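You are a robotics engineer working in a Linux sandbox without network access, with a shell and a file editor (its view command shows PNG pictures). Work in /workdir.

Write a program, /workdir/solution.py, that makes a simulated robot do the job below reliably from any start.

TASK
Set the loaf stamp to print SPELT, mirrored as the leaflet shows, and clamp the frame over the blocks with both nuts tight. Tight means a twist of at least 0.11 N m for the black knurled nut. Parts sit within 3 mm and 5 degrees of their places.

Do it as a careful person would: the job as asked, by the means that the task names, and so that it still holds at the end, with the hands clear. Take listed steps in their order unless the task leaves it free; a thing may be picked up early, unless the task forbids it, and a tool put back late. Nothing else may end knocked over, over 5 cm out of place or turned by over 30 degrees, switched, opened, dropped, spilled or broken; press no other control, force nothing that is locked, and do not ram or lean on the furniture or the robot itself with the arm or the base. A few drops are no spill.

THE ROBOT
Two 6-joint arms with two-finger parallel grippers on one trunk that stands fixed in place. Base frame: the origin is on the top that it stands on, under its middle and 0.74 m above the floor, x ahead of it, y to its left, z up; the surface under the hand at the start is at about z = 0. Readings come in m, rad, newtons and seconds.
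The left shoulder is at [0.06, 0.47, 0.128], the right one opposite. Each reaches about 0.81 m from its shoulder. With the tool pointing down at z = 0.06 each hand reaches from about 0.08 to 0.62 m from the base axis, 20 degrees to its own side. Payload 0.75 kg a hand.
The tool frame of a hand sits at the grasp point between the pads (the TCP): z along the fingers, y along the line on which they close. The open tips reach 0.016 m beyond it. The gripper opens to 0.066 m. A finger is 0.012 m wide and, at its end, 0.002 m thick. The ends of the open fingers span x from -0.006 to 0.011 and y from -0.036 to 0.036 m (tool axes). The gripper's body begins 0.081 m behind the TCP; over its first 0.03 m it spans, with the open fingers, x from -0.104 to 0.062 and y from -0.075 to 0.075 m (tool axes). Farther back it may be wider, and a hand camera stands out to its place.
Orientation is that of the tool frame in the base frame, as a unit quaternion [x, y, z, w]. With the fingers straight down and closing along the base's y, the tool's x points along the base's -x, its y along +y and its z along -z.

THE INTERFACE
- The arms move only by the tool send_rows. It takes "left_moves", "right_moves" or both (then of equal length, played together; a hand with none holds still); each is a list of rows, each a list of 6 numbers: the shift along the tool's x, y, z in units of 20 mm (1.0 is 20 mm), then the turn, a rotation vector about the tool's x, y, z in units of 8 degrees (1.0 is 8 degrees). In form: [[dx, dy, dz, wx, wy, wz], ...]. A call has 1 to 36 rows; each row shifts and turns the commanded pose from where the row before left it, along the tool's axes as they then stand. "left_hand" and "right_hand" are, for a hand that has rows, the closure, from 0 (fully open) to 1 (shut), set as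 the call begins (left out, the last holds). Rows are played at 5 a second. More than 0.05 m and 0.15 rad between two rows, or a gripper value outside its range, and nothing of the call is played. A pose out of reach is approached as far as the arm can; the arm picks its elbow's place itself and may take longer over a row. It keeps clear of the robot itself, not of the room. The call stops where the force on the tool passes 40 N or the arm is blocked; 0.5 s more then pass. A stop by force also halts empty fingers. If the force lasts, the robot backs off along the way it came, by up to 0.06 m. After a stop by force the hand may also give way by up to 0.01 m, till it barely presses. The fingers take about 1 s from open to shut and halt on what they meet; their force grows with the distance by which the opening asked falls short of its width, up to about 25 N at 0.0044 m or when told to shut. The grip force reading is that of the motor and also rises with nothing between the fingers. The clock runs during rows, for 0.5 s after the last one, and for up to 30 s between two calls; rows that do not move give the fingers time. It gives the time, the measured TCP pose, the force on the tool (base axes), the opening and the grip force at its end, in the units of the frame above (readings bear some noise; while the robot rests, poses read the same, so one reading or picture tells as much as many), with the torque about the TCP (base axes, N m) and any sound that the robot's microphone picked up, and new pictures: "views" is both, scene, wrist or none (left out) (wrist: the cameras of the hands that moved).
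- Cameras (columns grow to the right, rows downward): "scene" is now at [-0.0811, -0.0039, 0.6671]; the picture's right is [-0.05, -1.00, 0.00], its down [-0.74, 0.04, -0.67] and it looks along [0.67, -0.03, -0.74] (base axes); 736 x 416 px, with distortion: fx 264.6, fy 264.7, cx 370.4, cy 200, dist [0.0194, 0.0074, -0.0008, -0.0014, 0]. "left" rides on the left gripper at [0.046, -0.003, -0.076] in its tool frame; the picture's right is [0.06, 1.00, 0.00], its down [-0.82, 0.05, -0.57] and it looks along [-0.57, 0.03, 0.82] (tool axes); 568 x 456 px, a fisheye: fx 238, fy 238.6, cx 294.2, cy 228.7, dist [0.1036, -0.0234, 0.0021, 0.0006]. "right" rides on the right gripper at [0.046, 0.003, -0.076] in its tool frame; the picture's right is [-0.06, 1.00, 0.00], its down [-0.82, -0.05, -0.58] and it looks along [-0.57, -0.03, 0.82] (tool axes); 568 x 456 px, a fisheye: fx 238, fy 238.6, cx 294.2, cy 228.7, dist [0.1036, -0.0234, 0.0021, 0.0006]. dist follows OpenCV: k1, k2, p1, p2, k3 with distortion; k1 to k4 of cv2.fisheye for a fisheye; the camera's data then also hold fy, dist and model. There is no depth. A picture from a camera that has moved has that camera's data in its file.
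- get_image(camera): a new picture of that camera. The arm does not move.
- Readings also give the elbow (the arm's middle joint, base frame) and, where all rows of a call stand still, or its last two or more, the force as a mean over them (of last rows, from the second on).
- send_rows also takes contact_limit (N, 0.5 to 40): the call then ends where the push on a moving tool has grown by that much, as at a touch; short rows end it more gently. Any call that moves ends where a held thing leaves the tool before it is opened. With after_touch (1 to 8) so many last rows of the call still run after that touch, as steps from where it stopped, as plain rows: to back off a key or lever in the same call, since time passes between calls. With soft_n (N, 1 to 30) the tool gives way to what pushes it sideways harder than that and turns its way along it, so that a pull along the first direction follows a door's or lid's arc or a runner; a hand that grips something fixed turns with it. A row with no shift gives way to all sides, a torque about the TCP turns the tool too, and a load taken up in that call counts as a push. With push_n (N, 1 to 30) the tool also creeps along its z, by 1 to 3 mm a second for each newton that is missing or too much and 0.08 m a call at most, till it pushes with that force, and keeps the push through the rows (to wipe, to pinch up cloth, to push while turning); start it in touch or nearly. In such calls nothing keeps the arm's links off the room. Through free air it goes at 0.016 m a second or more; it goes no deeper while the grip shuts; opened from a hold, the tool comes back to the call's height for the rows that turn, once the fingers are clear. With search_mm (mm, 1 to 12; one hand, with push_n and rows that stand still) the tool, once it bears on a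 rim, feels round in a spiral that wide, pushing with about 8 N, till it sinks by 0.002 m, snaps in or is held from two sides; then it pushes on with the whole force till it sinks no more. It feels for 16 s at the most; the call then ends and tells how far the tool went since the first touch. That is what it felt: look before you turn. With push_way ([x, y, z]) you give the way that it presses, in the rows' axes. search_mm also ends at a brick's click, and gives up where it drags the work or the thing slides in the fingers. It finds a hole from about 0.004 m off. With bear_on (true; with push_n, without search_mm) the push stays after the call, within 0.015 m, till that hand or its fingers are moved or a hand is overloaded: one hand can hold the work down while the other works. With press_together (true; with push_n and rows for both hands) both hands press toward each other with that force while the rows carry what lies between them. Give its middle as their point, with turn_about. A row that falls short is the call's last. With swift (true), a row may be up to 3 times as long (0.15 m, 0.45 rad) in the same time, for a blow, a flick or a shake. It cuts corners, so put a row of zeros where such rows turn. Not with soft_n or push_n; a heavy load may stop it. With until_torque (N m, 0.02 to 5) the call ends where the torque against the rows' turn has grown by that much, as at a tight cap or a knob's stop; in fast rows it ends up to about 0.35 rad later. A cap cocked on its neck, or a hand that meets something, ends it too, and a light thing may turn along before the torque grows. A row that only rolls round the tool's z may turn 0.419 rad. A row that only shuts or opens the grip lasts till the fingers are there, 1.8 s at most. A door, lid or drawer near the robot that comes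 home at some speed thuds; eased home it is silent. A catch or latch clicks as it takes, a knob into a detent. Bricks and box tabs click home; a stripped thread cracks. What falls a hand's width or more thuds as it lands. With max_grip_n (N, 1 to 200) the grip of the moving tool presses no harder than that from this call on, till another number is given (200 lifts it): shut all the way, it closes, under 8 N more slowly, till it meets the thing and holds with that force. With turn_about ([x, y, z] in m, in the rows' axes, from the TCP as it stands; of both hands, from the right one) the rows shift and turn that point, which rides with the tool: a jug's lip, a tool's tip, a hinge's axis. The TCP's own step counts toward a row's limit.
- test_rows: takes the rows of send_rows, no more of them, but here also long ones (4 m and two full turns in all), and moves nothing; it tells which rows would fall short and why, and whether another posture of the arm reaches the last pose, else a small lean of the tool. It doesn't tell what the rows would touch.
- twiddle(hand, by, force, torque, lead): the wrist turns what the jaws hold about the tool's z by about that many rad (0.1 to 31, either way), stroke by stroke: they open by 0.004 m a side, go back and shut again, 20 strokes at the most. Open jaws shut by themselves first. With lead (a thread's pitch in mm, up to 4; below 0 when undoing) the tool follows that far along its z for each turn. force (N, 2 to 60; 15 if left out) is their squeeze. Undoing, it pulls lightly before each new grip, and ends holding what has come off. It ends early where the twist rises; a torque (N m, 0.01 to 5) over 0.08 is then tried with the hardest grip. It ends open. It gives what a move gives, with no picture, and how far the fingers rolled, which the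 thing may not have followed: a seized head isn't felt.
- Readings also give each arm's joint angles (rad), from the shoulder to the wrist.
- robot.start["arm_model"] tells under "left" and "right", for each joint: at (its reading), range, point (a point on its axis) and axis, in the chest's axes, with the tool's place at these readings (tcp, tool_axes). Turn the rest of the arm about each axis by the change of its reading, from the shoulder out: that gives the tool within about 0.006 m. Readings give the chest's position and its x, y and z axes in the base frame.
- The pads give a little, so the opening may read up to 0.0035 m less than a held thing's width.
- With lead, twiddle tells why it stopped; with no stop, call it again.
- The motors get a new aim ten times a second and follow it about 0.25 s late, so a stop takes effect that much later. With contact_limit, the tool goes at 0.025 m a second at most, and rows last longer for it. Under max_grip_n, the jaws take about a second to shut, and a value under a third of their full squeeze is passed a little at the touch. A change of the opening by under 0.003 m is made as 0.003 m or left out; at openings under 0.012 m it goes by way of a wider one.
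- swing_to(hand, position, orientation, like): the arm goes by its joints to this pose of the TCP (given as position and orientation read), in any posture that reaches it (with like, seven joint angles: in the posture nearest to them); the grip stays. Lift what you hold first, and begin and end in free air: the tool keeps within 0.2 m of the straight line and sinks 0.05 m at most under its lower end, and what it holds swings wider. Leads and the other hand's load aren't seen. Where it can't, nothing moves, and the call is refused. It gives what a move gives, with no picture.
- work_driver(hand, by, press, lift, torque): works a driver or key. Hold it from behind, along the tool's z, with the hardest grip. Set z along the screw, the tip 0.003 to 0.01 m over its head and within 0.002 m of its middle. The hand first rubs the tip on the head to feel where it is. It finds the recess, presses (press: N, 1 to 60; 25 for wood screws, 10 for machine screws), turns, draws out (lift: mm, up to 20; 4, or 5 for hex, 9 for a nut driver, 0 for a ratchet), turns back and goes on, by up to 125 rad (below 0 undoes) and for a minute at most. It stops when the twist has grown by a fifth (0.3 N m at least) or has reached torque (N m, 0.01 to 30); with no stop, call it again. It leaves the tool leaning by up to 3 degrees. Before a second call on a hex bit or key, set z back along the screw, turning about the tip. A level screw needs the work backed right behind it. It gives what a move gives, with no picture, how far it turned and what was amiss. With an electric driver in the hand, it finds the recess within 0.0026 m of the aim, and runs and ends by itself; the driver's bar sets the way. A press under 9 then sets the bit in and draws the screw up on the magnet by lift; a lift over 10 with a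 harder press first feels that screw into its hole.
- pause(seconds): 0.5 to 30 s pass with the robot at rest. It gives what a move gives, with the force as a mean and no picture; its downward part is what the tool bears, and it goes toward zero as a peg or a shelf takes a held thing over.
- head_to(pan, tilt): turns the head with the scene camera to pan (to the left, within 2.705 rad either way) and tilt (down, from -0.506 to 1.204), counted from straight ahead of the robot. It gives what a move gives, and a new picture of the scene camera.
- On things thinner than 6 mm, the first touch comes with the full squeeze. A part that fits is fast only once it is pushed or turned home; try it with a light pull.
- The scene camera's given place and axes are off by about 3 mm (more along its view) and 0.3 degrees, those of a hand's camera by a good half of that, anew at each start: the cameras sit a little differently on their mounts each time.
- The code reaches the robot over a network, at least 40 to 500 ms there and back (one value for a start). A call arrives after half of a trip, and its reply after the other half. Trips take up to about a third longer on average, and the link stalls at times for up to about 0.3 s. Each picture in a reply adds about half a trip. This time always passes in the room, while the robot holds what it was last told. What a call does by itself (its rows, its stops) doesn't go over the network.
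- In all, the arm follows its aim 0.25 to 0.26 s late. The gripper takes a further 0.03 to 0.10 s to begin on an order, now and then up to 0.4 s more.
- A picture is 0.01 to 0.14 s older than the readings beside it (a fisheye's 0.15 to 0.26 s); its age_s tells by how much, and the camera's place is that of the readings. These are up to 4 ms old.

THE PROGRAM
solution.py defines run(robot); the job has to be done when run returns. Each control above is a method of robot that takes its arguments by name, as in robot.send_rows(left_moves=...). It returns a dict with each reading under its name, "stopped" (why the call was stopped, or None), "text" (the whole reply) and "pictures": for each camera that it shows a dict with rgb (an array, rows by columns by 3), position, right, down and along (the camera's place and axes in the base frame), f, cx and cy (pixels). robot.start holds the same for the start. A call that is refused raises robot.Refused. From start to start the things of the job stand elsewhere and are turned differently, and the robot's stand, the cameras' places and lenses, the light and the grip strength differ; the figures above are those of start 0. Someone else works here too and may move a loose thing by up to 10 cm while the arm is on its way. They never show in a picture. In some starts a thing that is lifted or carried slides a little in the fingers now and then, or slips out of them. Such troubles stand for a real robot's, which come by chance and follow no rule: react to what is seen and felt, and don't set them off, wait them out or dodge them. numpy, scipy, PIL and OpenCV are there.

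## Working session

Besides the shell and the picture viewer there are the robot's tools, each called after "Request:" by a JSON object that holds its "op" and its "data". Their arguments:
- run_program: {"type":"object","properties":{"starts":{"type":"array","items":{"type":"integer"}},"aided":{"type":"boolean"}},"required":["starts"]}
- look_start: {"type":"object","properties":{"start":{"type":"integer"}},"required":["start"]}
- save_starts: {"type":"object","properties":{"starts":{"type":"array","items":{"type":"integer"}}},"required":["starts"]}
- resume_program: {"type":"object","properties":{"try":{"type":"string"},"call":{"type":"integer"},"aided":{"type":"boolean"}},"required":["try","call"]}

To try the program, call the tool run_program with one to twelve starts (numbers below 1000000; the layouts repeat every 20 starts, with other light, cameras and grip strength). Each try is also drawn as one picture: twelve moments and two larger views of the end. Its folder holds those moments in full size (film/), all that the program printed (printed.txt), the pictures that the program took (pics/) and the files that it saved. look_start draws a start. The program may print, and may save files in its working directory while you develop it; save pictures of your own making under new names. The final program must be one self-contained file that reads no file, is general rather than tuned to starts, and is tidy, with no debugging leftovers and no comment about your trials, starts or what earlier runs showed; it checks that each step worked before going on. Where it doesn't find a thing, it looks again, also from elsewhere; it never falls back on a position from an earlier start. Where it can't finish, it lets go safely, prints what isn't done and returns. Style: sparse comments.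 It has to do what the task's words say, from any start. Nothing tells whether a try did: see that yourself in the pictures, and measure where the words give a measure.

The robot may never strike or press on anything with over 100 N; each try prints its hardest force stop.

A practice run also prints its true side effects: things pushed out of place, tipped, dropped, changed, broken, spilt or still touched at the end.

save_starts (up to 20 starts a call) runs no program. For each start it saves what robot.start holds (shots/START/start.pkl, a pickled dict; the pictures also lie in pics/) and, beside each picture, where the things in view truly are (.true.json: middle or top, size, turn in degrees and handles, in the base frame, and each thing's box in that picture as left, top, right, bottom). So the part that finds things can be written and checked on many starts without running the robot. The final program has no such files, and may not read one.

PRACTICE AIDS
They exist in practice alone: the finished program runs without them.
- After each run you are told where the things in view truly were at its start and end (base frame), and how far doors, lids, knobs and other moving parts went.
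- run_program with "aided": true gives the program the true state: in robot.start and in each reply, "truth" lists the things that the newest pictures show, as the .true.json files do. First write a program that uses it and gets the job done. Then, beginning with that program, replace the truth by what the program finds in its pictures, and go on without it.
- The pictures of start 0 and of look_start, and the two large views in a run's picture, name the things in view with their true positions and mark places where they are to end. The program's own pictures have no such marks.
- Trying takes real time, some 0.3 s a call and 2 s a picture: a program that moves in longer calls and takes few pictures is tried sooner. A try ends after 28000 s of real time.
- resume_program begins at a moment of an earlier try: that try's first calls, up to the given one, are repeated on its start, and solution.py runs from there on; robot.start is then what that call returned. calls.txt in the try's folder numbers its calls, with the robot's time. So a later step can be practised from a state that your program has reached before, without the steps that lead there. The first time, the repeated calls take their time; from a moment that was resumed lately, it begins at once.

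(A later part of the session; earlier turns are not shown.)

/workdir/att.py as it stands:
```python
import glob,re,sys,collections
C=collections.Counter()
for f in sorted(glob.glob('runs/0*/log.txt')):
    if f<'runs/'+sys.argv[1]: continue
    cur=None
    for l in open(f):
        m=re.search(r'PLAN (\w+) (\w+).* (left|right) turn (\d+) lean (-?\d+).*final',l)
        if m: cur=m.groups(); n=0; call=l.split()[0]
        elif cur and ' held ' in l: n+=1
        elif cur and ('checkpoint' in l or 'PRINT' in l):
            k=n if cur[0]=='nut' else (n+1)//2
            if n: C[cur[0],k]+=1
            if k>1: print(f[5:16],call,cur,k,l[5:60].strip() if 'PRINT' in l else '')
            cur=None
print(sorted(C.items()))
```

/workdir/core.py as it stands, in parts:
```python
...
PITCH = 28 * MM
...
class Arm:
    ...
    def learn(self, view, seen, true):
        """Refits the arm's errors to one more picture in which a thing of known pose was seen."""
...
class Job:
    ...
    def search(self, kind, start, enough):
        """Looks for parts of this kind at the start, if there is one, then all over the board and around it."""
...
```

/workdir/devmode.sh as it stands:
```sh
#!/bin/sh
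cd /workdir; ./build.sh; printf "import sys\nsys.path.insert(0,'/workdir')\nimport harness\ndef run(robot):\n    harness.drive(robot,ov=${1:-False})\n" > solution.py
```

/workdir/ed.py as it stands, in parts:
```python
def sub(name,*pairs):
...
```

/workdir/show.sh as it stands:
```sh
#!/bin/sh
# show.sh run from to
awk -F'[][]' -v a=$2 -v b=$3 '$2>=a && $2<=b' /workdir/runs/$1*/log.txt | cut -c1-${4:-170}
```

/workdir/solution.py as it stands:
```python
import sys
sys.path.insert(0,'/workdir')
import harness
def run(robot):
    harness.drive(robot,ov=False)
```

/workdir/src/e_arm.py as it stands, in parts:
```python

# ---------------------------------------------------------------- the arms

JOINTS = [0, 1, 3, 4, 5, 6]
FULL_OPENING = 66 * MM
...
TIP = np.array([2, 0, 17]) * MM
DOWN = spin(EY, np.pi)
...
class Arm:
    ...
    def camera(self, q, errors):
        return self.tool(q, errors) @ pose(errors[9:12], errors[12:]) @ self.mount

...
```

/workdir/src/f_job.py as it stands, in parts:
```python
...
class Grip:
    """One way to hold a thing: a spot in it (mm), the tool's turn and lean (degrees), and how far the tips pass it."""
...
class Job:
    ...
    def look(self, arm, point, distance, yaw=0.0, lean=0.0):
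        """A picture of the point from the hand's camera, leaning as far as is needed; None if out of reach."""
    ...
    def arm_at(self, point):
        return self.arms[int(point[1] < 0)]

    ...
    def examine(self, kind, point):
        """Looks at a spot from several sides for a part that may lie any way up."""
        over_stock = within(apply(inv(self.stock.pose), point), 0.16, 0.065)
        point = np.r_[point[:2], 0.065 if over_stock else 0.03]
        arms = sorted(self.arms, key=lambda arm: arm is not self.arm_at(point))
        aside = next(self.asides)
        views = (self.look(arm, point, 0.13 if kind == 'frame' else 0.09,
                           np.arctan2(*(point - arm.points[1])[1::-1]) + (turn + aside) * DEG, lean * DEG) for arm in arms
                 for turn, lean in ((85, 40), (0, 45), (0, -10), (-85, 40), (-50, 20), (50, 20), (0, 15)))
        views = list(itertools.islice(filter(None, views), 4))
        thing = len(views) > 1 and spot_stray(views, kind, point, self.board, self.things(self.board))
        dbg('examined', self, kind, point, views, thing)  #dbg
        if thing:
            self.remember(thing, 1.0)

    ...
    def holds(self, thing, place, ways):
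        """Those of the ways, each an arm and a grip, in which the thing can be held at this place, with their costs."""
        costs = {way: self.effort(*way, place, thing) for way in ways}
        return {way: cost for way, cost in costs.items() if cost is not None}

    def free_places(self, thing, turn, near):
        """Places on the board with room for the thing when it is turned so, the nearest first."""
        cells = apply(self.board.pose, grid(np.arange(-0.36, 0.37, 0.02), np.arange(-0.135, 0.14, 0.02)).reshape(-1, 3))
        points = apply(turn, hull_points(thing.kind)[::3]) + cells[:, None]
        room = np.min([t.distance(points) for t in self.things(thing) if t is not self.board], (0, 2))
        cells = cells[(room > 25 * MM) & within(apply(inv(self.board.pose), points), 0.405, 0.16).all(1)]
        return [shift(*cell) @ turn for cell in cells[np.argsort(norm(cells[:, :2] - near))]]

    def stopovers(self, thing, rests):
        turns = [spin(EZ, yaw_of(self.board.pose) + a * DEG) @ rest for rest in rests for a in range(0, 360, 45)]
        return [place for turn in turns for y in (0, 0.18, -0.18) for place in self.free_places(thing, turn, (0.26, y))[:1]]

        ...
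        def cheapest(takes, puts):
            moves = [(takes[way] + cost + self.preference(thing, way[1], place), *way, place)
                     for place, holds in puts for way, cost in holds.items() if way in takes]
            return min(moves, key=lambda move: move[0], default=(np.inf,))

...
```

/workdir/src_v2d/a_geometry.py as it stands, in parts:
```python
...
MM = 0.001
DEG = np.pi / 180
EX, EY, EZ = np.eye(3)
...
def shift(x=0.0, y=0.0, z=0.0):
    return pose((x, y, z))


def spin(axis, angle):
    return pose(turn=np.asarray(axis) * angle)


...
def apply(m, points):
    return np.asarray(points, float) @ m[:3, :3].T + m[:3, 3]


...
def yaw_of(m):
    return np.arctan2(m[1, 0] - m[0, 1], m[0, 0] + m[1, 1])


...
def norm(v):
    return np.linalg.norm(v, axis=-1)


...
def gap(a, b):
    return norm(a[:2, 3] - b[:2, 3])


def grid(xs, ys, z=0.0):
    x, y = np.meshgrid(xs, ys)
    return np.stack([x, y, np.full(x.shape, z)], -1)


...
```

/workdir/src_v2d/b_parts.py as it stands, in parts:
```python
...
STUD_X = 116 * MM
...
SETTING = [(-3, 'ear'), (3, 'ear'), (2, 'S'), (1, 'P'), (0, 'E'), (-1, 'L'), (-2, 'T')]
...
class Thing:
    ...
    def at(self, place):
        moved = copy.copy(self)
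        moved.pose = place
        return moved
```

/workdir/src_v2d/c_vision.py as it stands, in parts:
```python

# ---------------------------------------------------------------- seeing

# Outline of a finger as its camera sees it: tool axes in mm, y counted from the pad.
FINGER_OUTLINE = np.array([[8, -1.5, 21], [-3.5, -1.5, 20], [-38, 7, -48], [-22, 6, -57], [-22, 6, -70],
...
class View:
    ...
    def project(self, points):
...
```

```bash
cd /workdir && cat > bias.py <<'E'
import glob,re,sys,collections,numpy as np
np.set_printoptions(precision=2,suppress=True,linewidth=200)
D=collections.defaultdict(list)
vec=lambda s:np.array(s.split(),float)
for f in sorted(glob.glob('runs/0*/log.txt')):
    if f<'runs/027': continue
    cur=None
    for l in open(f):
        m=re.search(r'PLAN (\w+) (\w+).* (left|right) turn (\d+) lean (-?\d+).*final',l)
        if m: cur=m.groups(); held=None; rel=None
        elif cur and ' held ' in l:
            m=re.search(r' d\[(.*?)\]',l); held=vec(m[1])
        elif cur and held is not None and '  stock ' in l:
            m=re.search(r' d\[(.*?)\] yaw (\S+)',l); rel=held-vec(m[1]); held=None
        elif cur and 'hover' in l and rel is not None:
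            D[cur[0],cur[2],cur[3]].append(rel); cur=None
for k in sorted(D):
    a=np.array(D[k]); print(k,len(a),'mean',a.mean(0),'sd',a.std(0),'max',np.abs(a).max(0))
E
python3 bias.py; ./show.sh 028_start16 174 215 150 | grep "hover\|held\|stock"; ./show.sh 032_start2 285 325 150 | grep "hover\|held\|stock"
```

```text
[183]   held 0.71  [ 0.3 -0.1 -0.1][-0.1  0.1 -0. ] black knur d[2.2 2.6 0.9] yaw 61.7 tilt 0.2/0
[183]   stock 0.94 229 [-0.  -0.1  0.9][-0. -0. -0.] walnut sta d[2.7 3.2 0.9] yaw -0.2 tilt 0.0/0
[188]   hover [-0.3 -0.2 15.5][-0.1  0.  -0.2] F [-0.1, 1.6, -1.7]
[189]   hover [ 0.6 -0.5  9.9][-0.4 -0.3 -0.1] F [5.9, -10.3, 10.7]
[191]   held 0.72  [-0.   0.1 -0.1][-0.1  0.1 -0. ] black knur d[ 1.5  3.  -0. ] yaw 61.8 tilt 0.2/1
[191]   stock 0.96 227 [ 0.3 -0.   0.2][-0.1 -0.  -0. ] walnut sta d[2.7 2.9 0.2] yaw -0.2 tilt 0.1/0
[193]   hover [-0.5 -0.1 15.3][-0.1  0.1 -0.1] F [-7.4, 10.6, -3.7]
[194]   hover [ 0.6 -0.6 10.1][-0.6 -0.4 -0. ] F [5.1, -9.9, 10.0]
[196]   held 0.68  [ 0.1  0.  -0. ][0.1 0.  0. ] black knur d[2.1 3.  0.2] yaw 61.8 tilt 0.1/4
[196]   stock 0.95 230 [-0.  -0.1  0.3][-0.1 -0.   0.1] walnut sta d[2.6 3.  0.3] yaw -0.1 tilt 0.1/0
[204]   hover [ 0.2 -2.2 15.6][-0.2 -0.1 -0. ] F [7.7, -12.5, 2.7]
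[205]   hover [ 0.4 -1.3 10.4][-0.4 -0.3  0. ] F [5.5, -8.5, 9.8]
[207]   held 0.68  [-0.1  0.  -0. ][ 0.   0.1 -0. ] black knur d[ 2.1  2.7 -0.2] yaw 61.9 tilt 0.2/4
[207]   stock 1.00 167 [-0.1  0.  -1. ][-0.1  0.1  0.1] walnut sta d[ 2.6  3.  -1. ] yaw -0.0 tilt 0.2/0
[210]   hover [ 0.3  0.8 13.8][-0.1 -0.  -0.1] F [8.4, -12.7, 1.7]
[211]   hover [0.  0.6 7.2][-0.3 -0.2 -0. ] F [3.5, -7.5, 4.2]
[214]   stock 0.83 262 [1.1 0.5 2.2][ 0.  -0.4 -0.1] walnut sta d[3.1 1.9 2.2] yaw -0.1 tilt 0.4/0
[214]   stock 0.90 254 [0.  0.  2.2][ 0.  -0.4 -0. ] walnut sta d[3.1 1.9 2.2] yaw -0.2 tilt 0.4/0
[215]   stock 0.88 551 [-0.7 -0.8 -0.4][ 0.1 -0.1  0.2] walnut sta d[ 2.3  2.7 -0.4] yaw 0.1 tilt 0.2/0
[291]   held 0.52  [-0.2 -0.8 -0.5][ 0.  -0.5  0. ] black knur d[14.3  7.4 -0.8] yaw 45.2 tilt 0.7/0
[291]   stock 0.88 316 [ 0.6 -0.7  0.9][ 0.2 -0.5 -0.3] walnut sta d[13.9  5.9  0.9] yaw -0.4 tilt 0.6/0
[293]   hover [ 0.1  0.4 14.7][ 0.2 -0.1  0. ] F [-2.4, 2.2, -1.7]
[294]   hover [ 0.6 -0.2 10. ][-0.3 -0.1  0.1] F [-0.4, 0.9, 12.9]
[296]   held 0.63  [ 0.  -0.4 -0.4][ 0.1 -0.2 -0. ] black knur d[14.4  6.8 -0.8] yaw 44.7 tilt 0.2/1
[296]   stock 0.87 316 [0.6 0.6 1.1][ 0.3 -0.6 -0. ] walnut sta d[14.6  5.3  1.1] yaw -0.4 tilt 0.7/0
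[297]   hover [-0.1 -0.5 16.3][0.1 0.  0.1] F [0.3, -0.5, -1.8]
[298]   hover [ 0.5 -0.6  9.7][-0.2 -0.2  0.2] F [-0.9, 1.3, 11.0]
[300]   held 0.63  [-0.  0.  0.][ 0.1 -0.2 -0. ] black knur d[13.5  6.1 -1.7] yaw 44.7 tilt 0.3/2
[300]   stock 0.87 316 [ 0.1 -0.7  0.8][ 0.2 -0.6 -0. ] walnut sta d[13.9  5.2  0.8] yaw -0.4 tilt 0.6/0
[301]   hover [-0.  -1.  15.9][ 0. -0.  0.] F [-0.7, 0.0, -1.6]
[302]   hover [ 1.5 -3.5 10.9][-0.7 -0.5 -0.1] F [3.6, -2.9, 12.9]
[304]   held 0.57  [0.1 0.1 0.3][ 0.  -0.2 -0. ] black knur d[14.3  7.1 -0.5] yaw 44.6 tilt 0.3/3
[304]   stock 0.84 318 [-0.6  0.4  0.8][ 0.2 -0.5 -0. ] walnut sta d[14.2  5.9  0.8] yaw -0.4 tilt 0.5/0
[306]   hover [-0.   1.6 14.7][ 0.1  0.1 -0.1] F [-2.3, 2.4, -2.8]
[307]   hover [-0.6  0.3  5.2][-0.2  0.1 -0.1] F [-0.7, 0.7, 4.0]
[310]   stock 0.88 509 [ 0.  -0.6  0.8][ 0.2 -0.5  0. ] walnut sta d[13.6  5.9  0.8] yaw -0.4 tilt 0.5/0
[310]   stock 0.88 509 [ 0.  -0.   0.8][ 0.2 -0.5  0. ] walnut sta d[13.6  5.9  0.8] yaw -0.4 tilt 0.5/0
[311]   stock 0.86 457 [ 0.1  1.8 -0.3][0.3 0.2 0.5] walnut sta d[15.5  5.8 -0.3] yaw 0.1 tilt 0.3/0Traceback (most recent call last):
  File "/workdir/bias.py", line 12, in <module>
    m=re.search(r' d\[(.*?)\]',l); held=vec(m[1])
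                                            ~^^^
TypeError: 'NoneType' object is not subscriptable
```

```bash
cd /workdir && sed -i "s/elif cur and ' held ' in l:/elif cur and '   held ' in l:/" bias.py && sed -i "s/' held ' in l/'   held ' in l/" att.py && python3 bias.py; ./show.sh 028_start8 141 190 150 | grep "hover\|held\|stock" | head -16
```

```text
('block', 'left', '0') 190 mean [-0.02 -0.08 -0.1 ] sd [0.44 0.54 0.55] max [1.3 2.  2.1]
('block', 'left', '180') 79 mean [-0.09 -0.23 -0.28] sd [0.62 0.44 0.58] max [2.8 1.3 2. ]
('block', 'right', '0') 49 mean [-0.02 -0.02 -1.01] sd [0.52 0.56 1.33] max [1.7 1.3 5.1]
('block', 'right', '180') 41 mean [-0.07 -0.54 -0.86] sd [0.52 0.53 0.91] max [1.2 1.8 3.6]
('frame', 'left', '0') 21 mean [-0.33 -0.19  0.11] sd [0.69 0.96 0.65] max [1.9 2.7 1.5]
('frame', 'left', '180') 20 mean [-0.36 -0.13 -0.04] sd [0.47 0.85 0.66] max [1.1 2.  1.5]
('frame', 'right', '0') 1 mean [-1.3  1.5  0.2] sd [0. 0. 0.] max [1.3 1.5 0.2]
('nut', 'left', '0') 5 mean [-0.46  0.02 -0.42] sd [0.59 0.69 0.57] max [1.6 1.1 1.3]
('nut', 'left', '180') 2 mean [-0.3  -0.4  -0.15] sd [0.3  0.3  0.05] max [0.6 0.7 0.2]
('nut', 'left', '270') 53 mean [-0.2  -0.12 -0.75] sd [0.82 0.7  0.93] max [2.4 2.1 3.1]
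('nut', 'left', '90') 1 mean [-0.8 -0.9 -0.3] sd [0. 0. 0.] max [0.8 0.9 0.3]
('nut', 'right', '120') 2 mean [0.2 0.4 0.1] sd [0.4 0.5 0.5] max [0.6 0.9 0.6]
('nut', 'right', '240') 1 mean [-0.3 -0.4 -1. ] sd [0. 0. 0.] max [0.3 0.4 1. ]
('nut', 'right', '270') 2 mean [ 0.45  0.5  -0.5 ] sd [0.15 0.8  0.  ] max [0.6 1.3 0.5]
('nut', 'right', '90') 23 mean [-0.    0.13 -0.84] sd [0.77 0.76 0.68] max [1.9 2.4 2.1]
[147]   held 0.66  [-0.   0.2 -0. ][-0.1  0.3 -0. ] black knur d[ 3.7  7.  -0.9] yaw -4.1 tilt 0.6/0
[147]   stock 0.87 254 [ 0.8  0.9 -0.7][-0.1 -0.1  0.1] walnut sta d[ 4.3  6.2 -0.7] yaw 0.1 tilt 0.1/0
[151]   hover [ 0.4 -0.1 14. ][-0.1  0.   0. ] F [4.3, -7.6, 0.5]
[152]   hover [-0.1  0.5 10.5][-0.2 -0.   0. ] F [-5.6, 7.2, 0.0]
[154]   held 0.71  [-0.1  0.   0. ][-0.1  0.4 -0. ] black knur d[ 4.2  6.7 -1.3] yaw -4.1 tilt 0.3/0
[154]   stock 0.99 169 [-0.2 -0.4 -1.1][-0.1 -0.  -0.1] walnut sta d[ 3.9  6.5 -1.1] yaw -0.0 tilt 0.1/0
[159]   hover [-0.1 -0.6 15.1][-0.   0.1 -0.1] F [-7.0, 8.4, -3.8]
[160]   hover [ 0.7  0.3 11.4][-0.5 -0.6 -0.1] F [-6.5, 9.9, -1.2]
[162]   held 0.72  [-0.  0.  0.][-0.1  0.3  0. ] black knur d[ 4.   6.4 -0.5] yaw -3.8 tilt 0.2/1
[162]   stock 0.96 234 [-0.   0.2 -0.4][-0.1 -0.   0. ] walnut sta d[ 4.1  6.5 -0.4] yaw 0.0 tilt 0.1/0
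[169]   hover [-0.2 -1.3 15.7][-0.1  0.1  0. ] F [0.5, -1.5, -1.2]
[170]   hover [ 0.1 -0.6 10.2][-0.2 -0.2  0.1] F [3.5, -3.3, 8.0]
[172]   held 0.68  [0.  0.1 0. ][0.1 0.2 0. ] black knur d[ 3.9  6.5 -1. ] yaw -5.0 tilt 0.3/3
[172]   stock 0.98 169 [-0.4 -0.3 -2.1][-0.1  0.  -0. ] walnut sta d[ 3.8  6.9 -2.1] yaw -0.0 tilt 0.1/0
[176]   hover [-0.2  1.  15.3][0. 0. 0.] F [-5.3, 8.3, -4.1]
[177]   hover [0.4 0.8 7.1][-0.5 -0.3  0. ] F [-1.6, 0.9, 1.9]
```

```bash
cd /workdir
cat final.sh build.sh; cat src/a_geometry.py | head -40; awk 'length>120 && !/#dbg/ {print FILENAME":"FNR": "$0}' src/*.py; python3 -m pyflakes core.py 2>&1 | grep -v dbg | head
```

```text
#!/bin/sh
# builds the self-contained solution.py
cd /workdir; ./build.sh; grep -v '#dbg$' core.py > solution.py; python3 -m pyflakes solution.py 2>/dev/null; python3 -c "import solution"; wc -l solution.py
#!/bin/sh
cd /workdir; cat src/*.py > core.py
"""Sets the loaf stamp to print SPELT and clamps the frame over the blocks with both nuts."""
import collections
import copy
import functools
import itertools

import cv2
import numpy as np
from scipy.ndimage import gaussian_filter, map_coordinates
from scipy.optimize import least_squares
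from scipy.spatial.transform import Rotation

MM = 0.001
DEG = np.pi / 180
EX, EY, EZ = np.eye(3)


class Trouble(Exception):
    """A step did not work; the job looks at things afresh."""


class Blocked(Trouble):
    """An arm ran into something."""


# ---------------------------------------------------------------- geometry

def pose(position=(0, 0, 0), turn=(0, 0, 0)):
    m = np.eye(4)
    turn = np.asarray(turn, float)
    m[:3, :3] = turn if turn.ndim == 2 else cv2.Rodrigues(turn)[0]
    m[:3, 3] = position
    return m


def shift(x=0.0, y=0.0, z=0.0):
    return pose((x, y, z))


def spin(axis, angle):
src/b_parts.py:201:         rows = [{'board': board_edges, 'stock': stock_edges, 'frame': frame_edges, 'nut': nut_edges}[self.kind](eye, fine)]
src/b_parts.py:207:                 rows.append(np.c_[apply(part.pose, e[:, :3]), e[:, 3:6] @ turn, e[:, 6:9] @ turn, e[:, 9], e[:, 10] * 0.2])
src/d_spot.py:111:     error = ((found[:, 3:5] - view.project(apply(frame.pose, found[:, :3]))) * found[:, 5:7]).sum(1) if len(found) else 0
src/d_stray.py:56:     weights = np.r_[np.full(len(inner), 1 / len(inner)), np.full(len(outer), -(1 if kind == 'frame' else 0.5) / len(outer))]
src/d_stray.py:66:     for stage, (blur, step) in enumerate(((1.8, 0.15 * norm(size)), (1.0, 0.06 * norm(size)), (0.6, 2 * MM), (0.5, MM))):
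src/d_stray.py:85:         if len(shapes) < (14 if kind == 'frame' else 40) and all(norm(shape[:, None] - other).min(1).max() > 7 * MM for other in shapes):
src/e_arm.py:220:         rows += [(*p, 8 * MM) for p in grid(np.linspace(-0.104, 0.062, 10), np.linspace(-0.075, 0.075, 9), z).reshape(-1, 3)]
src/f_job.py:30:         self.tool = shift(*self.spot) @ spin(EZ, turn * DEG) @ spin(EY, -lean * DEG) @ DOWN @ shift(*EZ * past * MM - TIP)
src/f_job.py:39:     'frame': [Grip(width, (along, across, 0.3 + 5 * np.sin(abs(lean) * DEG)), turn, lean, cost=np.hypot(along, across) / 8)
src/f_job.py:46:            + [Grip(26, (0, 0, 8), turn, lean, past=2) for turn in (0, 180) for lean in (125, -125, 135, -135, 145, -145)],
src/f_job.py:169:         if not self.stock or gap(place @ shift(STUD_X), self.stock.pose @ shift(STUD_X)) + gap(place, self.stock.pose) > 0.015:
src/f_job.py:235:         view = self.look(self.arm_at(point), np.r_[point[:2], 0.042], 0.115, yaw_of(self.board.pose) + np.pi / 2, 10 * DEG)
src/f_job.py:247:                            np.arctan2(*(point - arm.points[1])[1::-1]) + (turn + aside) * DEG, lean * DEG) for arm in arms
src/f_job.py:319:         return [place for turn in turns for y in (0, 0.18, -0.18) for place in self.free_places(thing, turn, (0.26, y))[:1]]
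src/f_job.py:342:         onward = [(place, cheapest(self.holds(thing, place, last), puts)[0]) for place in self.stopovers(thing, [shift()])]
src/f_job.py:693:         steps += [('the %s block in pocket %d' % (glyph, k + 4), k in parts, functools.partial(self.set_block, k, glyph))
python3.13: No module named pyflakes
```

```bash
cd /workdir && sed -n 40,105p src/a_geometry.py; cat src/d_spot.py src/d_stray.py
```

```text
def spin(axis, angle):
    return pose(turn=np.asarray(axis) * angle)


def inv(m):
    return pose(-m[:3, :3].T @ m[:3, 3], m[:3, :3].T)


def apply(m, points):
    return np.asarray(points, float) @ m[:3, :3].T + m[:3, 3]


def rotvec(r):
    return Rotation.from_matrix(r[:3, :3]).as_rotvec()


def twist(m):
    return np.r_[m[:3, 3], rotvec(m)]


def yaw_of(m):
    return np.arctan2(m[1, 0] - m[0, 1], m[0, 0] + m[1, 1])


def tilt_of(m):
    return np.arccos(np.clip(m[2, 2], -1, 1))


def levelled(m, z=None):
    return pose((m[0, 3], m[1, 3], m[2, 3] if z is None else z), EZ * yaw_of(m))


def norm(v):
    return np.linalg.norm(v, axis=-1)


def unit(v):
    return v / (norm(v)[..., None] + 1e-12)


def gap(a, b):
    return norm(a[:2, 3] - b[:2, 3])


def grid(xs, ys, z=0.0):
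    x, y = np.meshgrid(xs, ys)
    return np.stack([x, y, np.full(x.shape, z)], -1)


def box(x, y, z0, z1, at=0.0):
    """A box as its middle and half sizes; the arguments are in mm."""
    return np.array([[at, 0, (z0 + z1) / 2], [x, y, (z1 - z0) / 2]]) * MM


def box_distance(points, b):
    d = np.abs(points - b[0]) - b[1]
    return norm(np.maximum(d, 0)) + np.minimum(d.max(-1), 0)


def hidden(points, eye, b, grow):
    """Which points the box hides from the eye."""
    way = eye - points
    way = np.where(np.abs(way) < 1e-9, 1e-9, way)
    t0, t1 = (b[0] - b[1] - grow - points) / way, (b[0] + b[1] + grow - points) / way
    return np.maximum(np.minimum(t0, t1).max(-1), 0) < np.minimum(np.maximum(t0, t1).min(-1), 1)


def within(xy, x, y):
    return (np.abs(xy[..., 0]) < x) & (np.abs(xy[..., 1]) < y)


def outline_contrasts(kind, xy):
    """Pairs of where the thing is and where, right beside that, it is not."""
    if kind == 'board':
        body = within(xy, 0.42, 0.17)
        return [(body & ~within(xy, 0.4, 0.15), within(xy, 0.44, 0.19) & ~body)]
    if kind == 'stock':
        body = within(xy, 0.141, 0.054)
        return [(body & ~within(xy, 0.12, 0.035), within(xy, 0.155, 0.066) & ~body)]
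    body = within(xy - [0, 0.03, 0], 0.215, 0.02)
    return [(body, within(xy - [0, 0.022, 0], 0.24, 0.028) & ~body)]


def spot_outline(view, kind, middle, extent, turns):
    """The likeliest level place of a large thing within extent of middle, and its contrast there."""
    size, res = {'board': (0.5, 4 * MM), 'leaflet': (0.26, 3 * MM), 'stock': (0.17, 2 * MM)}[kind]
    n = round(size / res)
    xs, ys = (m + res * np.arange(-n - round(e / res), n + round(e / res) + 1) for m, e in zip(middle, extent))
    rgb, seen = view.colours(grid(xs, ys, middle[2] - (kind == 'stock') * STOCK_HEIGHT / 2))
    red, green, blue = np.moveaxis(np.log(rgb + 10), -1, 0)
    feature = {'board': blue, 'stock': red - 1.3 * green, 'leaflet': blue - red}[kind]
    feature = np.where(seen, feature, np.median(feature[seen])).astype(np.float32)
    cells, best = grid(*[res * np.arange(-n, n + 1)] * 2), (-np.inf, None)
    for turn in turns:
        scores = np.min([cv2.matchTemplate(feature, np.float32(a / a.sum() - b / b.sum()), cv2.TM_CCORR)
                         for a, b in outline_contrasts(kind, apply(spin(EZ, -turn), cells))], 0)
        _, score, _, (i, j) = cv2.minMaxLoc(scores)
        if score > best[0]:
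            best = score, pose((xs[i + n], ys[j + n], middle[2]), EZ * turn)
    return Thing(kind, best[1]), best[0]


def triangle_contrast(view, stock):
    """Above zero where the white triangle lies on the side that the stock's pose says."""
    spots = grid(np.linspace(-2, 2, 3) * MM, np.array([-40, -38, -36, 36, 38, 40]) * MM)
    rgb, seen = view.colours(apply(stock.pose, spots))
    return np.log((rgb[:3, :, 2].mean() + 5) / (rgb[3:, :, 2].mean() + 5)) if seen.all() else 0.0


def disc(radius):
    return cv2.getStructuringElement(cv2.MORPH_ELLIPSE, (2 * radius + 1,) * 2)


def ground_picture(view, z, reach=0.2):
    """The picture laid flat on a level at 1 mm a cell: the cells' places, colours, and which are seen."""
    cells = grid(*[c + np.arange(-reach, reach, MM) for c in view.camera[:2, 3]], z)
    rgb, seen = view.colours(cells)
    return cells, rgb, seen & (unit(view.camera[:3, 3] - cells)[..., 2] > 0.55)


def peaks(score, least, apart):
    at = np.argwhere((score > least) & (score >= cv2.dilate(score, disc(apart))))
    return sorted(at, key=lambda p: -score[tuple(p)])


def ink_of(glyph, xy):
    return np.clip(0.5 - stroke_distance(glyph, xy) / (1.5 * MM), 0, 1)


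def centred(rows):
    return unit(rows - rows.mean(-1, keepdims=True))


GLYPH_MASK = disc(14) > 0
GLYPH_GUESSES = [(g, a * DEG) for g in GLYPHS for a in range(0, 360, 10)]
GLYPH_INKS = centred(np.float32([ink_of(g, apply(spin(EZ, -a), grid(*[np.arange(-14, 15) * MM] * 2)[GLYPH_MASK]))
                                 for g, a in GLYPH_GUESSES]))


def likeness(view, block):
    """How well the top of the block shows its glyph, up to 1."""
    cells = grid(np.arange(-9.5, 10) * MM, np.arange(-12.5, 13) * MM, GLYPH_Z)
    rgb, seen = view.colours(apply(block.pose, cells))
    if seen.mean() < 0.8:
        return 0.0
    return -centred(rgb[seen, 0]) @ centred(ink_of(block.glyph, cells[seen]))


def spot_blocks(view, foot):
    """Blocks that show their glyph and stand at about this height, each with its likeness."""
    cells, rgb, seen = ground_picture(view, foot + GLYPH_Z)
    ink = 1 - (rgb[..., 0] + 3) / (cv2.morphologyEx(rgb[..., 0], cv2.MORPH_CLOSE, disc(5)) + 3)
    inside = cv2.erode(np.pad(seen[12:-12, 12:-12], 12).astype(np.uint8), disc(11))
    found = []
    for row, column in peaks(cv2.GaussianBlur(ink * (ink > 0.3) * seen, (0, 0), 6) * inside, 0.06, 10)[:30]:
        patches = np.lib.stride_tricks.sliding_window_view(ink[row - 22:row + 23, column - 22:column + 23], (29, 29))
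        scores = centred(patches[:, :, GLYPH_MASK]) @ GLYPH_INKS.T
        best, tried = (0, None), []
        for k in np.argsort(-scores.max((0, 1)))[:12]:
            glyph, turn = GLYPH_GUESSES[k]
            if scores[..., k].max() < 0.55 or len(tried) == 2 or glyph in tried:
                continue
            tried.append(glyph)
            i, j = np.unravel_index(scores[..., k].argmax(), scores.shape[:2])
            block = Thing('block', pose(cells[row + i - 8, column + j - 8] - EZ * GLYPH_Z, EZ * turn), glyph)
            block, share, _ = fit(block, [view], spread(3, 2, 0.01, 8), (3, 2))
            best = max(best, (likeness(view, block) * (share > 0.5), block), key=lambda b: b[0])
        if best[0] > 0.72:
            found.append(best)
    return found


def shows_end(view, frame):
    """Whether the edges of one of the frame's ends are where its pose says."""
    found = view.find_edges(frame, 2)
    found = found[(np.abs(found[:, 0]) > 0.132) | (np.abs(found[:, 0]) > 0.097) & (np.abs(found[:, 1]) < 0.015)]
    error = ((found[:, 3:5] - view.project(apply(frame.pose, found[:, :3]))) * found[:, 5:7]).sum(1) if len(found) else 0
    return len(found) > 5 and np.mean(found[:, 8] * (np.abs(error) < 1)) > 0.45


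def spot_nuts(view, foot):
    """Nuts that lie at about this height, each with the share of its outline that shows."""
    cells, rgb, seen = ground_picture(view, foot + NUT_TOP / 2)
    red = np.log(rgb[..., 0] + 5)
    body, beside = np.pad(disc(10), 12), disc(22) - np.pad(disc(17), 5)
    inside = cv2.erode(np.pad(seen[8:-8, 8:-8], 8).astype(np.uint8), disc(14))
    contrast = cv2.filter2D(red, -1, np.float32(beside / beside.sum() - body / body.sum()))
    found = []
    for row, column in peaks(contrast * inside, 0.7, 15)[:6]:
        nut = Thing('nut', pose(cells[row, column] - EZ * NUT_TOP / 2))
        nut, share, _ = fit(nut, [view], spread(4, 0.1, 0.01, 0.01), (5, 3, 3))
        if share > 0.7 and is_black(view, nut):
            found.append((share, nut))
    return found


def is_black(view, nut):
    rgb, seen = view.colours(apply(nut.pose, ring(8 * MM, NUT_TOP, 24)[0]))
    if seen.mean() < 0.3:
        return False
    red, green, _ = np.percentile(rgb[seen], 70, 0)
    return red < 1.35 * green + 3 and red < 0.5 * np.percentile(view.rgb[view.free > 0, 0], 80)


def colour_votes(view, kind, board):
    """From -1 to 1 for each pixel, whether it has this kind's colour; the board's colour is the yardstick."""
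    rgb, seen = view.colours(apply(board.pose, grid(np.arange(-0.4, 0.41, 0.01), np.arange(-0.16, 0.17, 0.01))))
    rgb = rgb[seen] if seen.any() else view.rgb[view.free > 0]
    light = np.median(rgb[rgb[:, 1] >= np.median(rgb[:, 1])], 0)
    red, green, blue = np.moveaxis(np.log((cv2.GaussianBlur(view.rgb, (0, 0), 0.7) + 4) / (light + 4)), -1, 0)
    if kind == 'block':
        yellow, shade = (green - blue - 1.06 * (red - green) - 0.042) / 0.025, np.clip(-1.25 - 2.5 * red, 0, 2)
        yellow -= cv2.medianBlur(np.uint8(np.clip(yellow + 1.2, 0, 2) * 100), 121) / 100  # shadows are yellowish too
        votes = np.clip(yellow, 0, np.clip(2 - shade, 0, 1)) + np.clip(yellow + 6 * shade, -1, 0)
        votes = cv2.morphologyEx(cv2.medianBlur(np.float32(votes), 5), cv2.MORPH_CLOSE, disc(3))
    elif kind == 'frame':
        votes = np.clip((blue - red - 0.2 * np.maximum(red, -0.4) - 0.07) / 0.08, -1, 1)
    else:
        votes = np.clip(np.minimum((-1.0 - red) / 0.2, (blue - red) / 0.1 + 0.5), -1, 1)
    return np.float32(votes) * view.free


def stray_spots(view, kind, board, others):
    """Places, each with its strength, that have this kind's colour and that none of the other things explains."""
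    cells, _, seen = ground_picture(view, BOARD_TOP)
    seen &= cv2.erode(view.unhidden(cells, others).astype(np.uint8), disc(3)) > 0
    seen &= within(apply(inv(board.pose), cells), 0.47, 0.27)
    mask = np.uint8(seen & (sample(colour_votes(view, kind, board), view.project(cells)) > 0.3))
    mask = cv2.morphologyEx(mask, cv2.MORPH_OPEN, disc(3 if kind == 'frame' else 5))
    size, least = {'block': (12, 0.35), 'nut': (8, 0.4), 'frame': (45, 0.08)}[kind]
    strength, eye = cv2.GaussianBlur(np.float32(mask), (0, 0), size), view.camera[:3, 3]
    return [(strength[tuple(p)], eye + (cells[tuple(p)] - eye) * (eye[2] - 0.03) / (eye[2] - BOARD_TOP))
            for p in peaks(strength, least, size)[:3]]


def vote_space(views, kind, board, others, cells):
    """For each cell in space, how well the views agree that it lies within a thing of this kind."""
    def spread_out(coarse):
        return coarse.repeat(2, 0).repeat(2, 1).repeat(2, 2)

    votes, coarse = np.zeros(cells.shape[:-1], np.float32), cells[::2, ::2, ::2]
    for view in views:
        vote = sample(colour_votes(view, kind, board), view.project(cells).reshape(len(cells), -1, 2))
        telling, eye = view.unhidden(coarse, others), view.camera[:3, 3]
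        if kind == 'frame':  # the leaflet and the walls are as grey as it is
            behind = eye + (coarse - eye) * (eye[2] - BOARD_TOP) / np.maximum(eye[2] - coarse[..., 2:], MM)
            telling &= within(apply(inv(board.pose), behind) + EY * 0.1, 0.6, 0.28)
        votes += np.minimum(vote.reshape(votes.shape), spread_out(telling) * 1.0) / len(views)
    for other in [board] + others:
        near = spread_out(other.distance(coarse)) < 4 * MM
        votes[near] = np.where(other.distance(cells[near]) < -3 * MM, -1, votes[near])
    return votes


def likely_poses(kind, votes, corner, res, rng):
    """Poses at which the part fills the voted space, found by climbing from many, the best first."""
    inner, outer = hull_points(kind), hull_points(kind, 5 * MM)
    points = np.vstack([inner, outer]) - MIDDLES[kind]
    weights = np.r_[np.full(len(inner), 1 / len(inner)), np.full(len(outer), -(1 if kind == 'frame' else 0.5) / len(outer))]
    size, count = np.ptp(points, axis=0) / 2, 3200
    scale = np.r_[np.sqrt(size / size.min()), 1 / norm(size * (1 - np.eye(3)))]
    chance = gaussian_filter(np.maximum(votes, 0) ** 3, 0.25 * norm(size) / res).ravel().astype(float) ** 2 + 1e-30
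    at = np.c_[np.unravel_index(rng.choice(chance.size, count, p=chance / chance.sum()), votes.shape)] * res
    turns = rng.normal(size=(count, 4))
    if kind == 'frame':
        turns[:, :2] *= rng.choice([0, 0, 0.05, 0.2], (count, 1))
        at[::3, 2] = BOARD_TOP + FRAME_TOP / 2 - corner[2]
    turns = Rotation.from_quat(turns)
    for stage, (blur, step) in enumerate(((1.8, 0.15 * norm(size)), (1.0, 0.06 * norm(size)), (0.6, 2 * MM), (0.5, MM))):
        field, best = gaussian_filter(votes, blur), np.full(len(at), -np.inf)
        if stage == 2 and kind != 'frame':
            flips = Rotation.create_group('O')[np.arange(len(at)) % 24]
            at, turns = at[np.arange(len(at)) // 24], turns[np.arange(len(at)) // 24] * flips
        for length in np.r_[0, np.linspace(1, 0.3, 30)] * step:
            moves = rng.normal(size=(len(at), 6)) * length * scale * (rng.random((len(at), 6)) < 0.4)
            new_at, new_turns = at + turns.apply(moves[:, :3]), turns * Rotation.from_rotvec(moves[:, 3:])
            cells = (new_turns.as_matrix() @ points.T + new_at[..., None]) / res
            score = map_coordinates(field, cells.transpose(1, 0, 2), order=1, cval=-1) @ weights
            better = (score > best)[:, None]
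            at, best = np.where(better, new_at, at), np.maximum(score, best)
            turns = Rotation.from_quat(np.where(better, new_turns.as_quat(), turns.as_quat()))
        keep = np.argsort(-best)[:max(len(at) // 2, 800)]
        at, turns, best = at[keep], turns[keep], best[keep]
    shapes = []
    for score, middle, turn in zip(best, at + corner, turns.as_matrix()):
        place = pose(middle, turn) @ shift(*-MIDDLES[kind])
        shape = apply(place, inner)
        if len(shapes) < (14 if kind == 'frame' else 40) and all(norm(shape[:, None] - other).min(1).max() > 7 * MM for other in shapes):
            shapes.append(shape)
            yield score, place


def ink_on_top(views, block, others):
    """Near 1 where the ink that shows on the block lies on its top, near -1 where it lies on its sides."""
    (middle, half), top, total = BOXES['block'][0], 0, 0.2
    for view, normal in itertools.product(views, np.vstack([np.eye(3), -np.eye(3)])):
        face = np.roll(grid(*[np.linspace(-0.7, 0.7, 12)] * 2, normal.sum()), np.abs(normal).argmax() + 1, -1)
        face = apply(block.pose, middle + face * half + EZ * 2 * MM * normal[2] - EZ * 22 * MM * (normal[2] < 0))
        facing = unit(view.camera[:3, 3] - face[6, 6]) @ block.pose[:3, :3] @ normal
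        if facing > 0.15:
            rgb, seen = view.colours(face)
            seen &= view.unhidden(face, others)
            ink = facing * np.mean(seen & (rgb[..., 0] < 0.5 * np.percentile(rgb[..., 0], 85)))
            top, total = top + ink * (1 if normal[2] > 0 else -1), total + ink
    return top / total


def fit_jointly(thing, views, others):
    """Fits a thing to views whose cameras may each be a little off; gives it with the share of its edges found."""
    for reaches in ((7, 5), (5, 3), (3, 2)):
        thing = fit(thing, views, spread(2, 2, 6, 6), reaches, others)[0]
        seen, shares, counts = zip(*(fit(thing, [v], spread(1.5, 1.5, 0.01, 0.01), reaches, others) for v in views))
        offsets = np.array([thing.pose[:3, 3] - s.pose[:3, 3] for s in seen])
        views = [view.moved(shift(*offset)) for view, offset in zip(views, offsets - offsets.mean(0))]
    return thing, np.dot(shares, counts) / (sum(counts) + 1), views


def sinks_into(thing, stock):
    depth = -stock.distance(apply(thing.pose, hull_points(thing.kind))).min()
    return depth > 5 * MM + POCKET_DEPTH * (thing.kind != 'frame')


def spot_stray(views, kind, point, board, others):
    """A part near the point that may lie any way up, or None."""
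    reach, res = (0.2, 3 * MM) if kind == 'frame' else (0.066, 2 * MM)
    steps, corner = np.arange(2 * round(reach / res)) * res, np.r_[point[:2] - reach, -6 * MM]
    cells = corner + np.stack(np.meshgrid(steps, steps, np.arange(2 * round(0.066 / res)) * res, indexing='ij'), -1)
    others = [t for t in others if t.distance(point) < 2 * reach]
    votes, found = vote_space(views, kind, board, others, cells), []
    for seed in range(3):
        for score, place in likely_poses(kind, votes, corner, res, np.random.default_rng(seed)):
            if score > 0.35:
                thing, share, aligned = fit_jointly(usual_way(Thing(kind, place)), views, others)
                ink = ink_on_top(aligned, thing, others) if kind == 'block' else 0
                share *= kind != 'frame' or any(shows_end(view, thing) for view in aligned)
                share *= not any(t.kind == 'stock' and sinks_into(thing, t) for t in others)
                dbg('stray', views, thing, score, share, ink)  #dbg
                found.append((share + 0.5 * score + 0.2 * ink, share, thing, aligned))
        _, share, thing, aligned = max(found, key=lambda f: f[0], default=(0, 0, None, None))
        read = kind == 'block' and found and with_glyph(thing, aligned, others)
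        if read or share > 0.7 - 0.06 * seed:
            return read or usual_way(thing)
    return None


def with_glyph(block, views, others):
    """The block with its glyph, or None; a wanted block that lies is left unread till it has been stood up."""
    reads = [(score, read.at(block.pose @ read.pose)) for view in views
             for score, read in spot_blocks(view.moved(inv(block.pose)), 0) if norm(read.pose[:3, 3]) < 12 * MM]
    if not reads:
        return None
    read = fit_jointly(max(reads, key=lambda r: r[0])[1], views, others)[0]
    return read if tilt_of(read.pose) < 50 * DEG or read.glyph not in dict(SETTING).values() else None


def usual_way(thing):
    """Turns the axes of a nut or frame, which its shape leaves open, so that z points upward."""
    if thing.kind == 'block':
        return thing
    x, _, z = thing.pose[:3, :3].T
    z = z * (1 if z[2] > 0 else -1)
    x = unit(np.cross(np.cross(EZ, z + 1e-9), z)) if thing.kind == 'nut' else x
    return thing.at(pose(thing.middle(), np.c_[x, np.cross(z, x), z]) @ shift(*-MIDDLES[thing.kind]))
```

```bash
cd /workdir && cat > /tmp/e.py <<'E'
from ed import sub
sub('a_geometry.py',
'''"""Sets the loaf stamp to print SPELT and clamps the frame over the blocks with both nuts."""
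''',
'''"""Sets the loaf stamp to print SPELT and clamps the frame over the blocks with both nuts.

The head camera finds the board and the stock. Each arm learns its errors from pictures of the stock and
looks for the parts with its hand's camera. A part is measured in the fingers together with the stock, lowered,
and looked at once more. Poses are 4 x 4 matrices in the base frame, lengths are in metres.
"""
''')
sub('b_parts.py',
"""        rows = [{'board': board_edges, 'stock': stock_edges, 'frame': frame_edges, 'nut': nut_edges}[self.kind](eye, fine)]
""",
"""        own = {'board': board_edges, 'stock': stock_edges, 'frame': frame_edges, 'nut': nut_edges}[self.kind]
        rows = [own(eye, fine)]
""",
"""                rows.append(np.c_[apply(part.pose, e[:, :3]), e[:, 3:6] @ turn, e[:, 6:9] @ turn, e[:, 9], e[:, 10] * 0.2])
""",
"""                rows.append(np.c_[apply(part.pose, e[:, :3]), e[:, 3:6] @ turn, e[:, 6:9] @ turn, e[:, 9:] * [1, 0.2]])
""")
sub('d_spot.py',
"\ndef outline_contrasts", "\n\n# ---------------------------------------------------------------- spotting things that stand upright\n\ndef outline_contrasts",
"""    error = ((found[:, 3:5] - view.project(apply(frame.pose, found[:, :3]))) * found[:, 5:7]).sum(1) if len(found) else 0
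    return len(found) > 5 and np.mean(found[:, 8] * (np.abs(error) < 1)) > 0.45
""",
"""    if len(found) < 6:
        return False
    error = ((found[:, 3:5] - view.project(apply(frame.pose, found[:, :3]))) * found[:, 5:7]).sum(1)
    return np.mean(found[:, 8] * (np.abs(error) < 1)) > 0.45
""")
sub('d_stray.py',
"\ndef colour_votes", "\n\n# ---------------------------------------------------------------- spotting parts that lie any way up\n\ndef colour_votes",
"""    weights = np.r_[np.full(len(inner), 1 / len(inner)), np.full(len(outer), -(1 if kind == 'frame' else 0.5) / len(outer))]
""",
"""    penalty, wanted = (1, 14) if kind == 'frame' else (0.5, 40)
    weights = np.r_[np.full(len(inner), 1 / len(inner)), np.full(len(outer), -penalty / len(outer))]
""",
"""    for stage, (blur, step) in enumerate(((1.8, 0.15 * norm(size)), (1.0, 0.06 * norm(size)), (0.6, 2 * MM), (0.5, MM))):
""",
"""    stages = (1.8, 0.15 * norm(size)), (1.0, 0.06 * norm(size)), (0.6, 2 * MM), (0.5, MM)
    for stage, (blur, step) in enumerate(stages):
""",
"len(shapes) < (14 if kind == 'frame' else 40) and", "len(shapes) < wanted and")
sub('e_arm.py',
"\n# ---------------------------------------------------------------- the arms", "\n\n# ---------------------------------------------------------------- the arms",
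"""        rows += [(*p, 8 * MM) for p in grid(np.linspace(-0.104, 0.062, 10), np.linspace(-0.075, 0.075, 9), z).reshape(-1, 3)]
""",
"""        body = grid(np.linspace(-0.104, 0.062, 10), np.linspace(-0.075, 0.075, 9), z)
        rows += [(*p, 8 * MM) for p in body.reshape(-1, 3)]
""")
sub('f_job.py',
"""        self.tool = shift(*self.spot) @ spin(EZ, turn * DEG) @ spin(EY, -lean * DEG) @ DOWN @ shift(*EZ * past * MM - TIP)
""",
"""        aim = spin(EZ, turn * DEG) @ spin(EY, -lean * DEG) @ DOWN
        self.tool = shift(*self.spot) @ aim @ shift(*EZ * past * MM - TIP)
""",
"""turn, lean, cost=np.hypot(along, across) / 8)
""",
"""turn, lean,
                   cost=np.hypot(along, across) / 8)
""",
"""           + [Grip(26, (0, 0, 8), turn, lean, past=2) for turn in (0, 180) for lean in (125, -125, 135, -135, 145, -145)],
""",
"""           + [Grip(26, (0, 0, 8), turn, lean, past=2)
              for turn in (0, 180) for lean in (125, -125, 135, -135, 145, -145)],
""",
"""        if not self.stock or gap(place @ shift(STUD_X), self.stock.pose @ shift(STUD_X)) + gap(place, self.stock.pose) > 0.015:
            self.stock = (self.stock or stock).at(place)
""",
"""        if not self.stock or sum(gap(place @ at, self.stock.pose @ at) for at in (shift(), shift(STUD_X))) > 0.015:
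            self.stock = (self.stock or stock).at(place)
""",
"""        view = self.look(self.arm_at(point), np.r_[point[:2], 0.042], 0.115, yaw_of(self.board.pose) + np.pi / 2, 10 * DEG)
""",
"""        ahead = yaw_of(self.board.pose) + np.pi / 2
        view = self.look(self.arm_at(point), np.r_[point[:2], 0.042], 0.115, ahead, 10 * DEG)
""",
"""        aside = next(self.asides)
        views = (self.look(arm, point, 0.13 if kind == 'frame' else 0.09,
                           np.arctan2(*(point - arm.points[1])[1::-1]) + (turn + aside) * DEG, lean * DEG) for arm in arms
                 for turn, lean in ((85, 40), (0, 45), (0, -10), (-85, 40), (-50, 20), (50, 20), (0, 15)))
""",
"""        aside, distance = next(self.asides), 0.13 if kind == 'frame' else 0.09
        sights = np.array([(85, 40), (0, 45), (0, -10), (-85, 40), (-50, 20), (50, 20), (0, 15)]) + [aside, 0]
        views = (self.look(arm, point, distance, np.arctan2(*(point - arm.points[1])[1::-1]) + turn, lean)
                 for arm in arms for turn, lean in sights * DEG)
""",
"""        return [place for turn in turns for y in (0, 0.18, -0.18) for place in self.free_places(thing, turn, (0.26, y))[:1]]
""",
"""        return [place for turn in turns for y in (0, 0.18, -0.18)
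                for place in self.free_places(thing, turn, (0.26, y))[:1]]
""",
"""        onward = [(place, cheapest(self.holds(thing, place, last), puts)[0]) for place in self.stopovers(thing, [shift()])]
""",
"""        onward = [(place, cheapest(self.holds(thing, place, last), puts)[0])
                  for place in self.stopovers(thing, [shift()])]
""",
"""        steps += [('the %s block in pocket %d' % (glyph, k + 4), k in parts, functools.partial(self.set_block, k, glyph))
                  for k, glyph in SETTING]
""",
"""        steps += [('%s in pocket %d' % (glyph, k + 4), k in parts, functools.partial(self.set_block, k, glyph))
                  for k, glyph in SETTING]
""")
sub('c_vision.py', "\n# ---------------------------------------------------------------- seeing", "\n\n# ---------------------------------------------------------------- seeing")
E
PYTHONPATH=. python3 /tmp/e.py && cat > lint.py <<'E'
import ast,re,sys,collections
s=open(sys.argv[1]).read(); t=ast.parse(s); L=s.split('\n')
names=collections.Counter(re.findall(r'[A-Za-z_]\w*',s))
for n in ast.walk(t):
    if isinstance(n,(ast.FunctionDef,ast.ClassDef)) and names[n.name]<2 and n.name not in('run','__init__'): print('unused',n.name)
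    if isinstance(n,ast.Attribute) and isinstance(n.ctx,ast.Store) and len(re.findall(r'\.'+n.attr+r'\b',s))<2: print('unused attr',n.attr)
    if isinstance(n,ast.FunctionDef):
        st={x.id for x in ast.walk(n) if isinstance(x,ast.Name) and isinstance(x.ctx,ast.Store)}|{a.arg for a in n.args.args}
        ld={x.id for x in ast.walk(n) if isinstance(x,ast.Name) and isinstance(x.ctx,ast.Load)}
        u=st-ld-{'_','self'}
        if u: print('unused local',n.name,u)
for n in t.body:
    if isinstance(n,ast.Assign):
        for x in ast.walk(n.targets[0]):
            if isinstance(x,ast.Name) and names[x.id]<2: print('unused const',x.id)
    if isinstance(n,(ast.Import,ast.ImportFrom)):
        for a in n.names:
            if names[a.asname or a.name]<2: print('unused import',a.name)
for i,l in enumerate(L):
    if len(l)>120 or l!=l.rstrip(): print('line',i+1,len(l))
    if l.startswith('# ------') and (L[i-1] or L[i-2] or not L[i-3]): print('spacing',i+1)
print('dbg' in s, len(L))
E
./final.sh; python3 lint.py solution.py
```

```text
1714 solution.py
unused local board_edges {'fine', 'eye'}
unused local frame_edges {'eye'}
unused local nut_edges {'fine'}
spacing 477
spacing 615
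spacing 780
False 1715
```

```bash
cd /workdir && python3 - <<'E'
import glob
for f in sorted(glob.glob('src/*.py')):
    s=open(f).read().strip('\n')+'\n'
    open(f,'w').write(s if 'a_geo' in f else '\n\n'+s)
E
./final.sh; python3 lint.py solution.py; rm -rf src_v2e; cp -r src src_v2e; ./devmode.sh
```

```text
1712 solution.py
unused local board_edges {'eye', 'fine'}
unused local frame_edges {'eye'}
unused local nut_edges {'fine'}
spacing 477
False 1713
```

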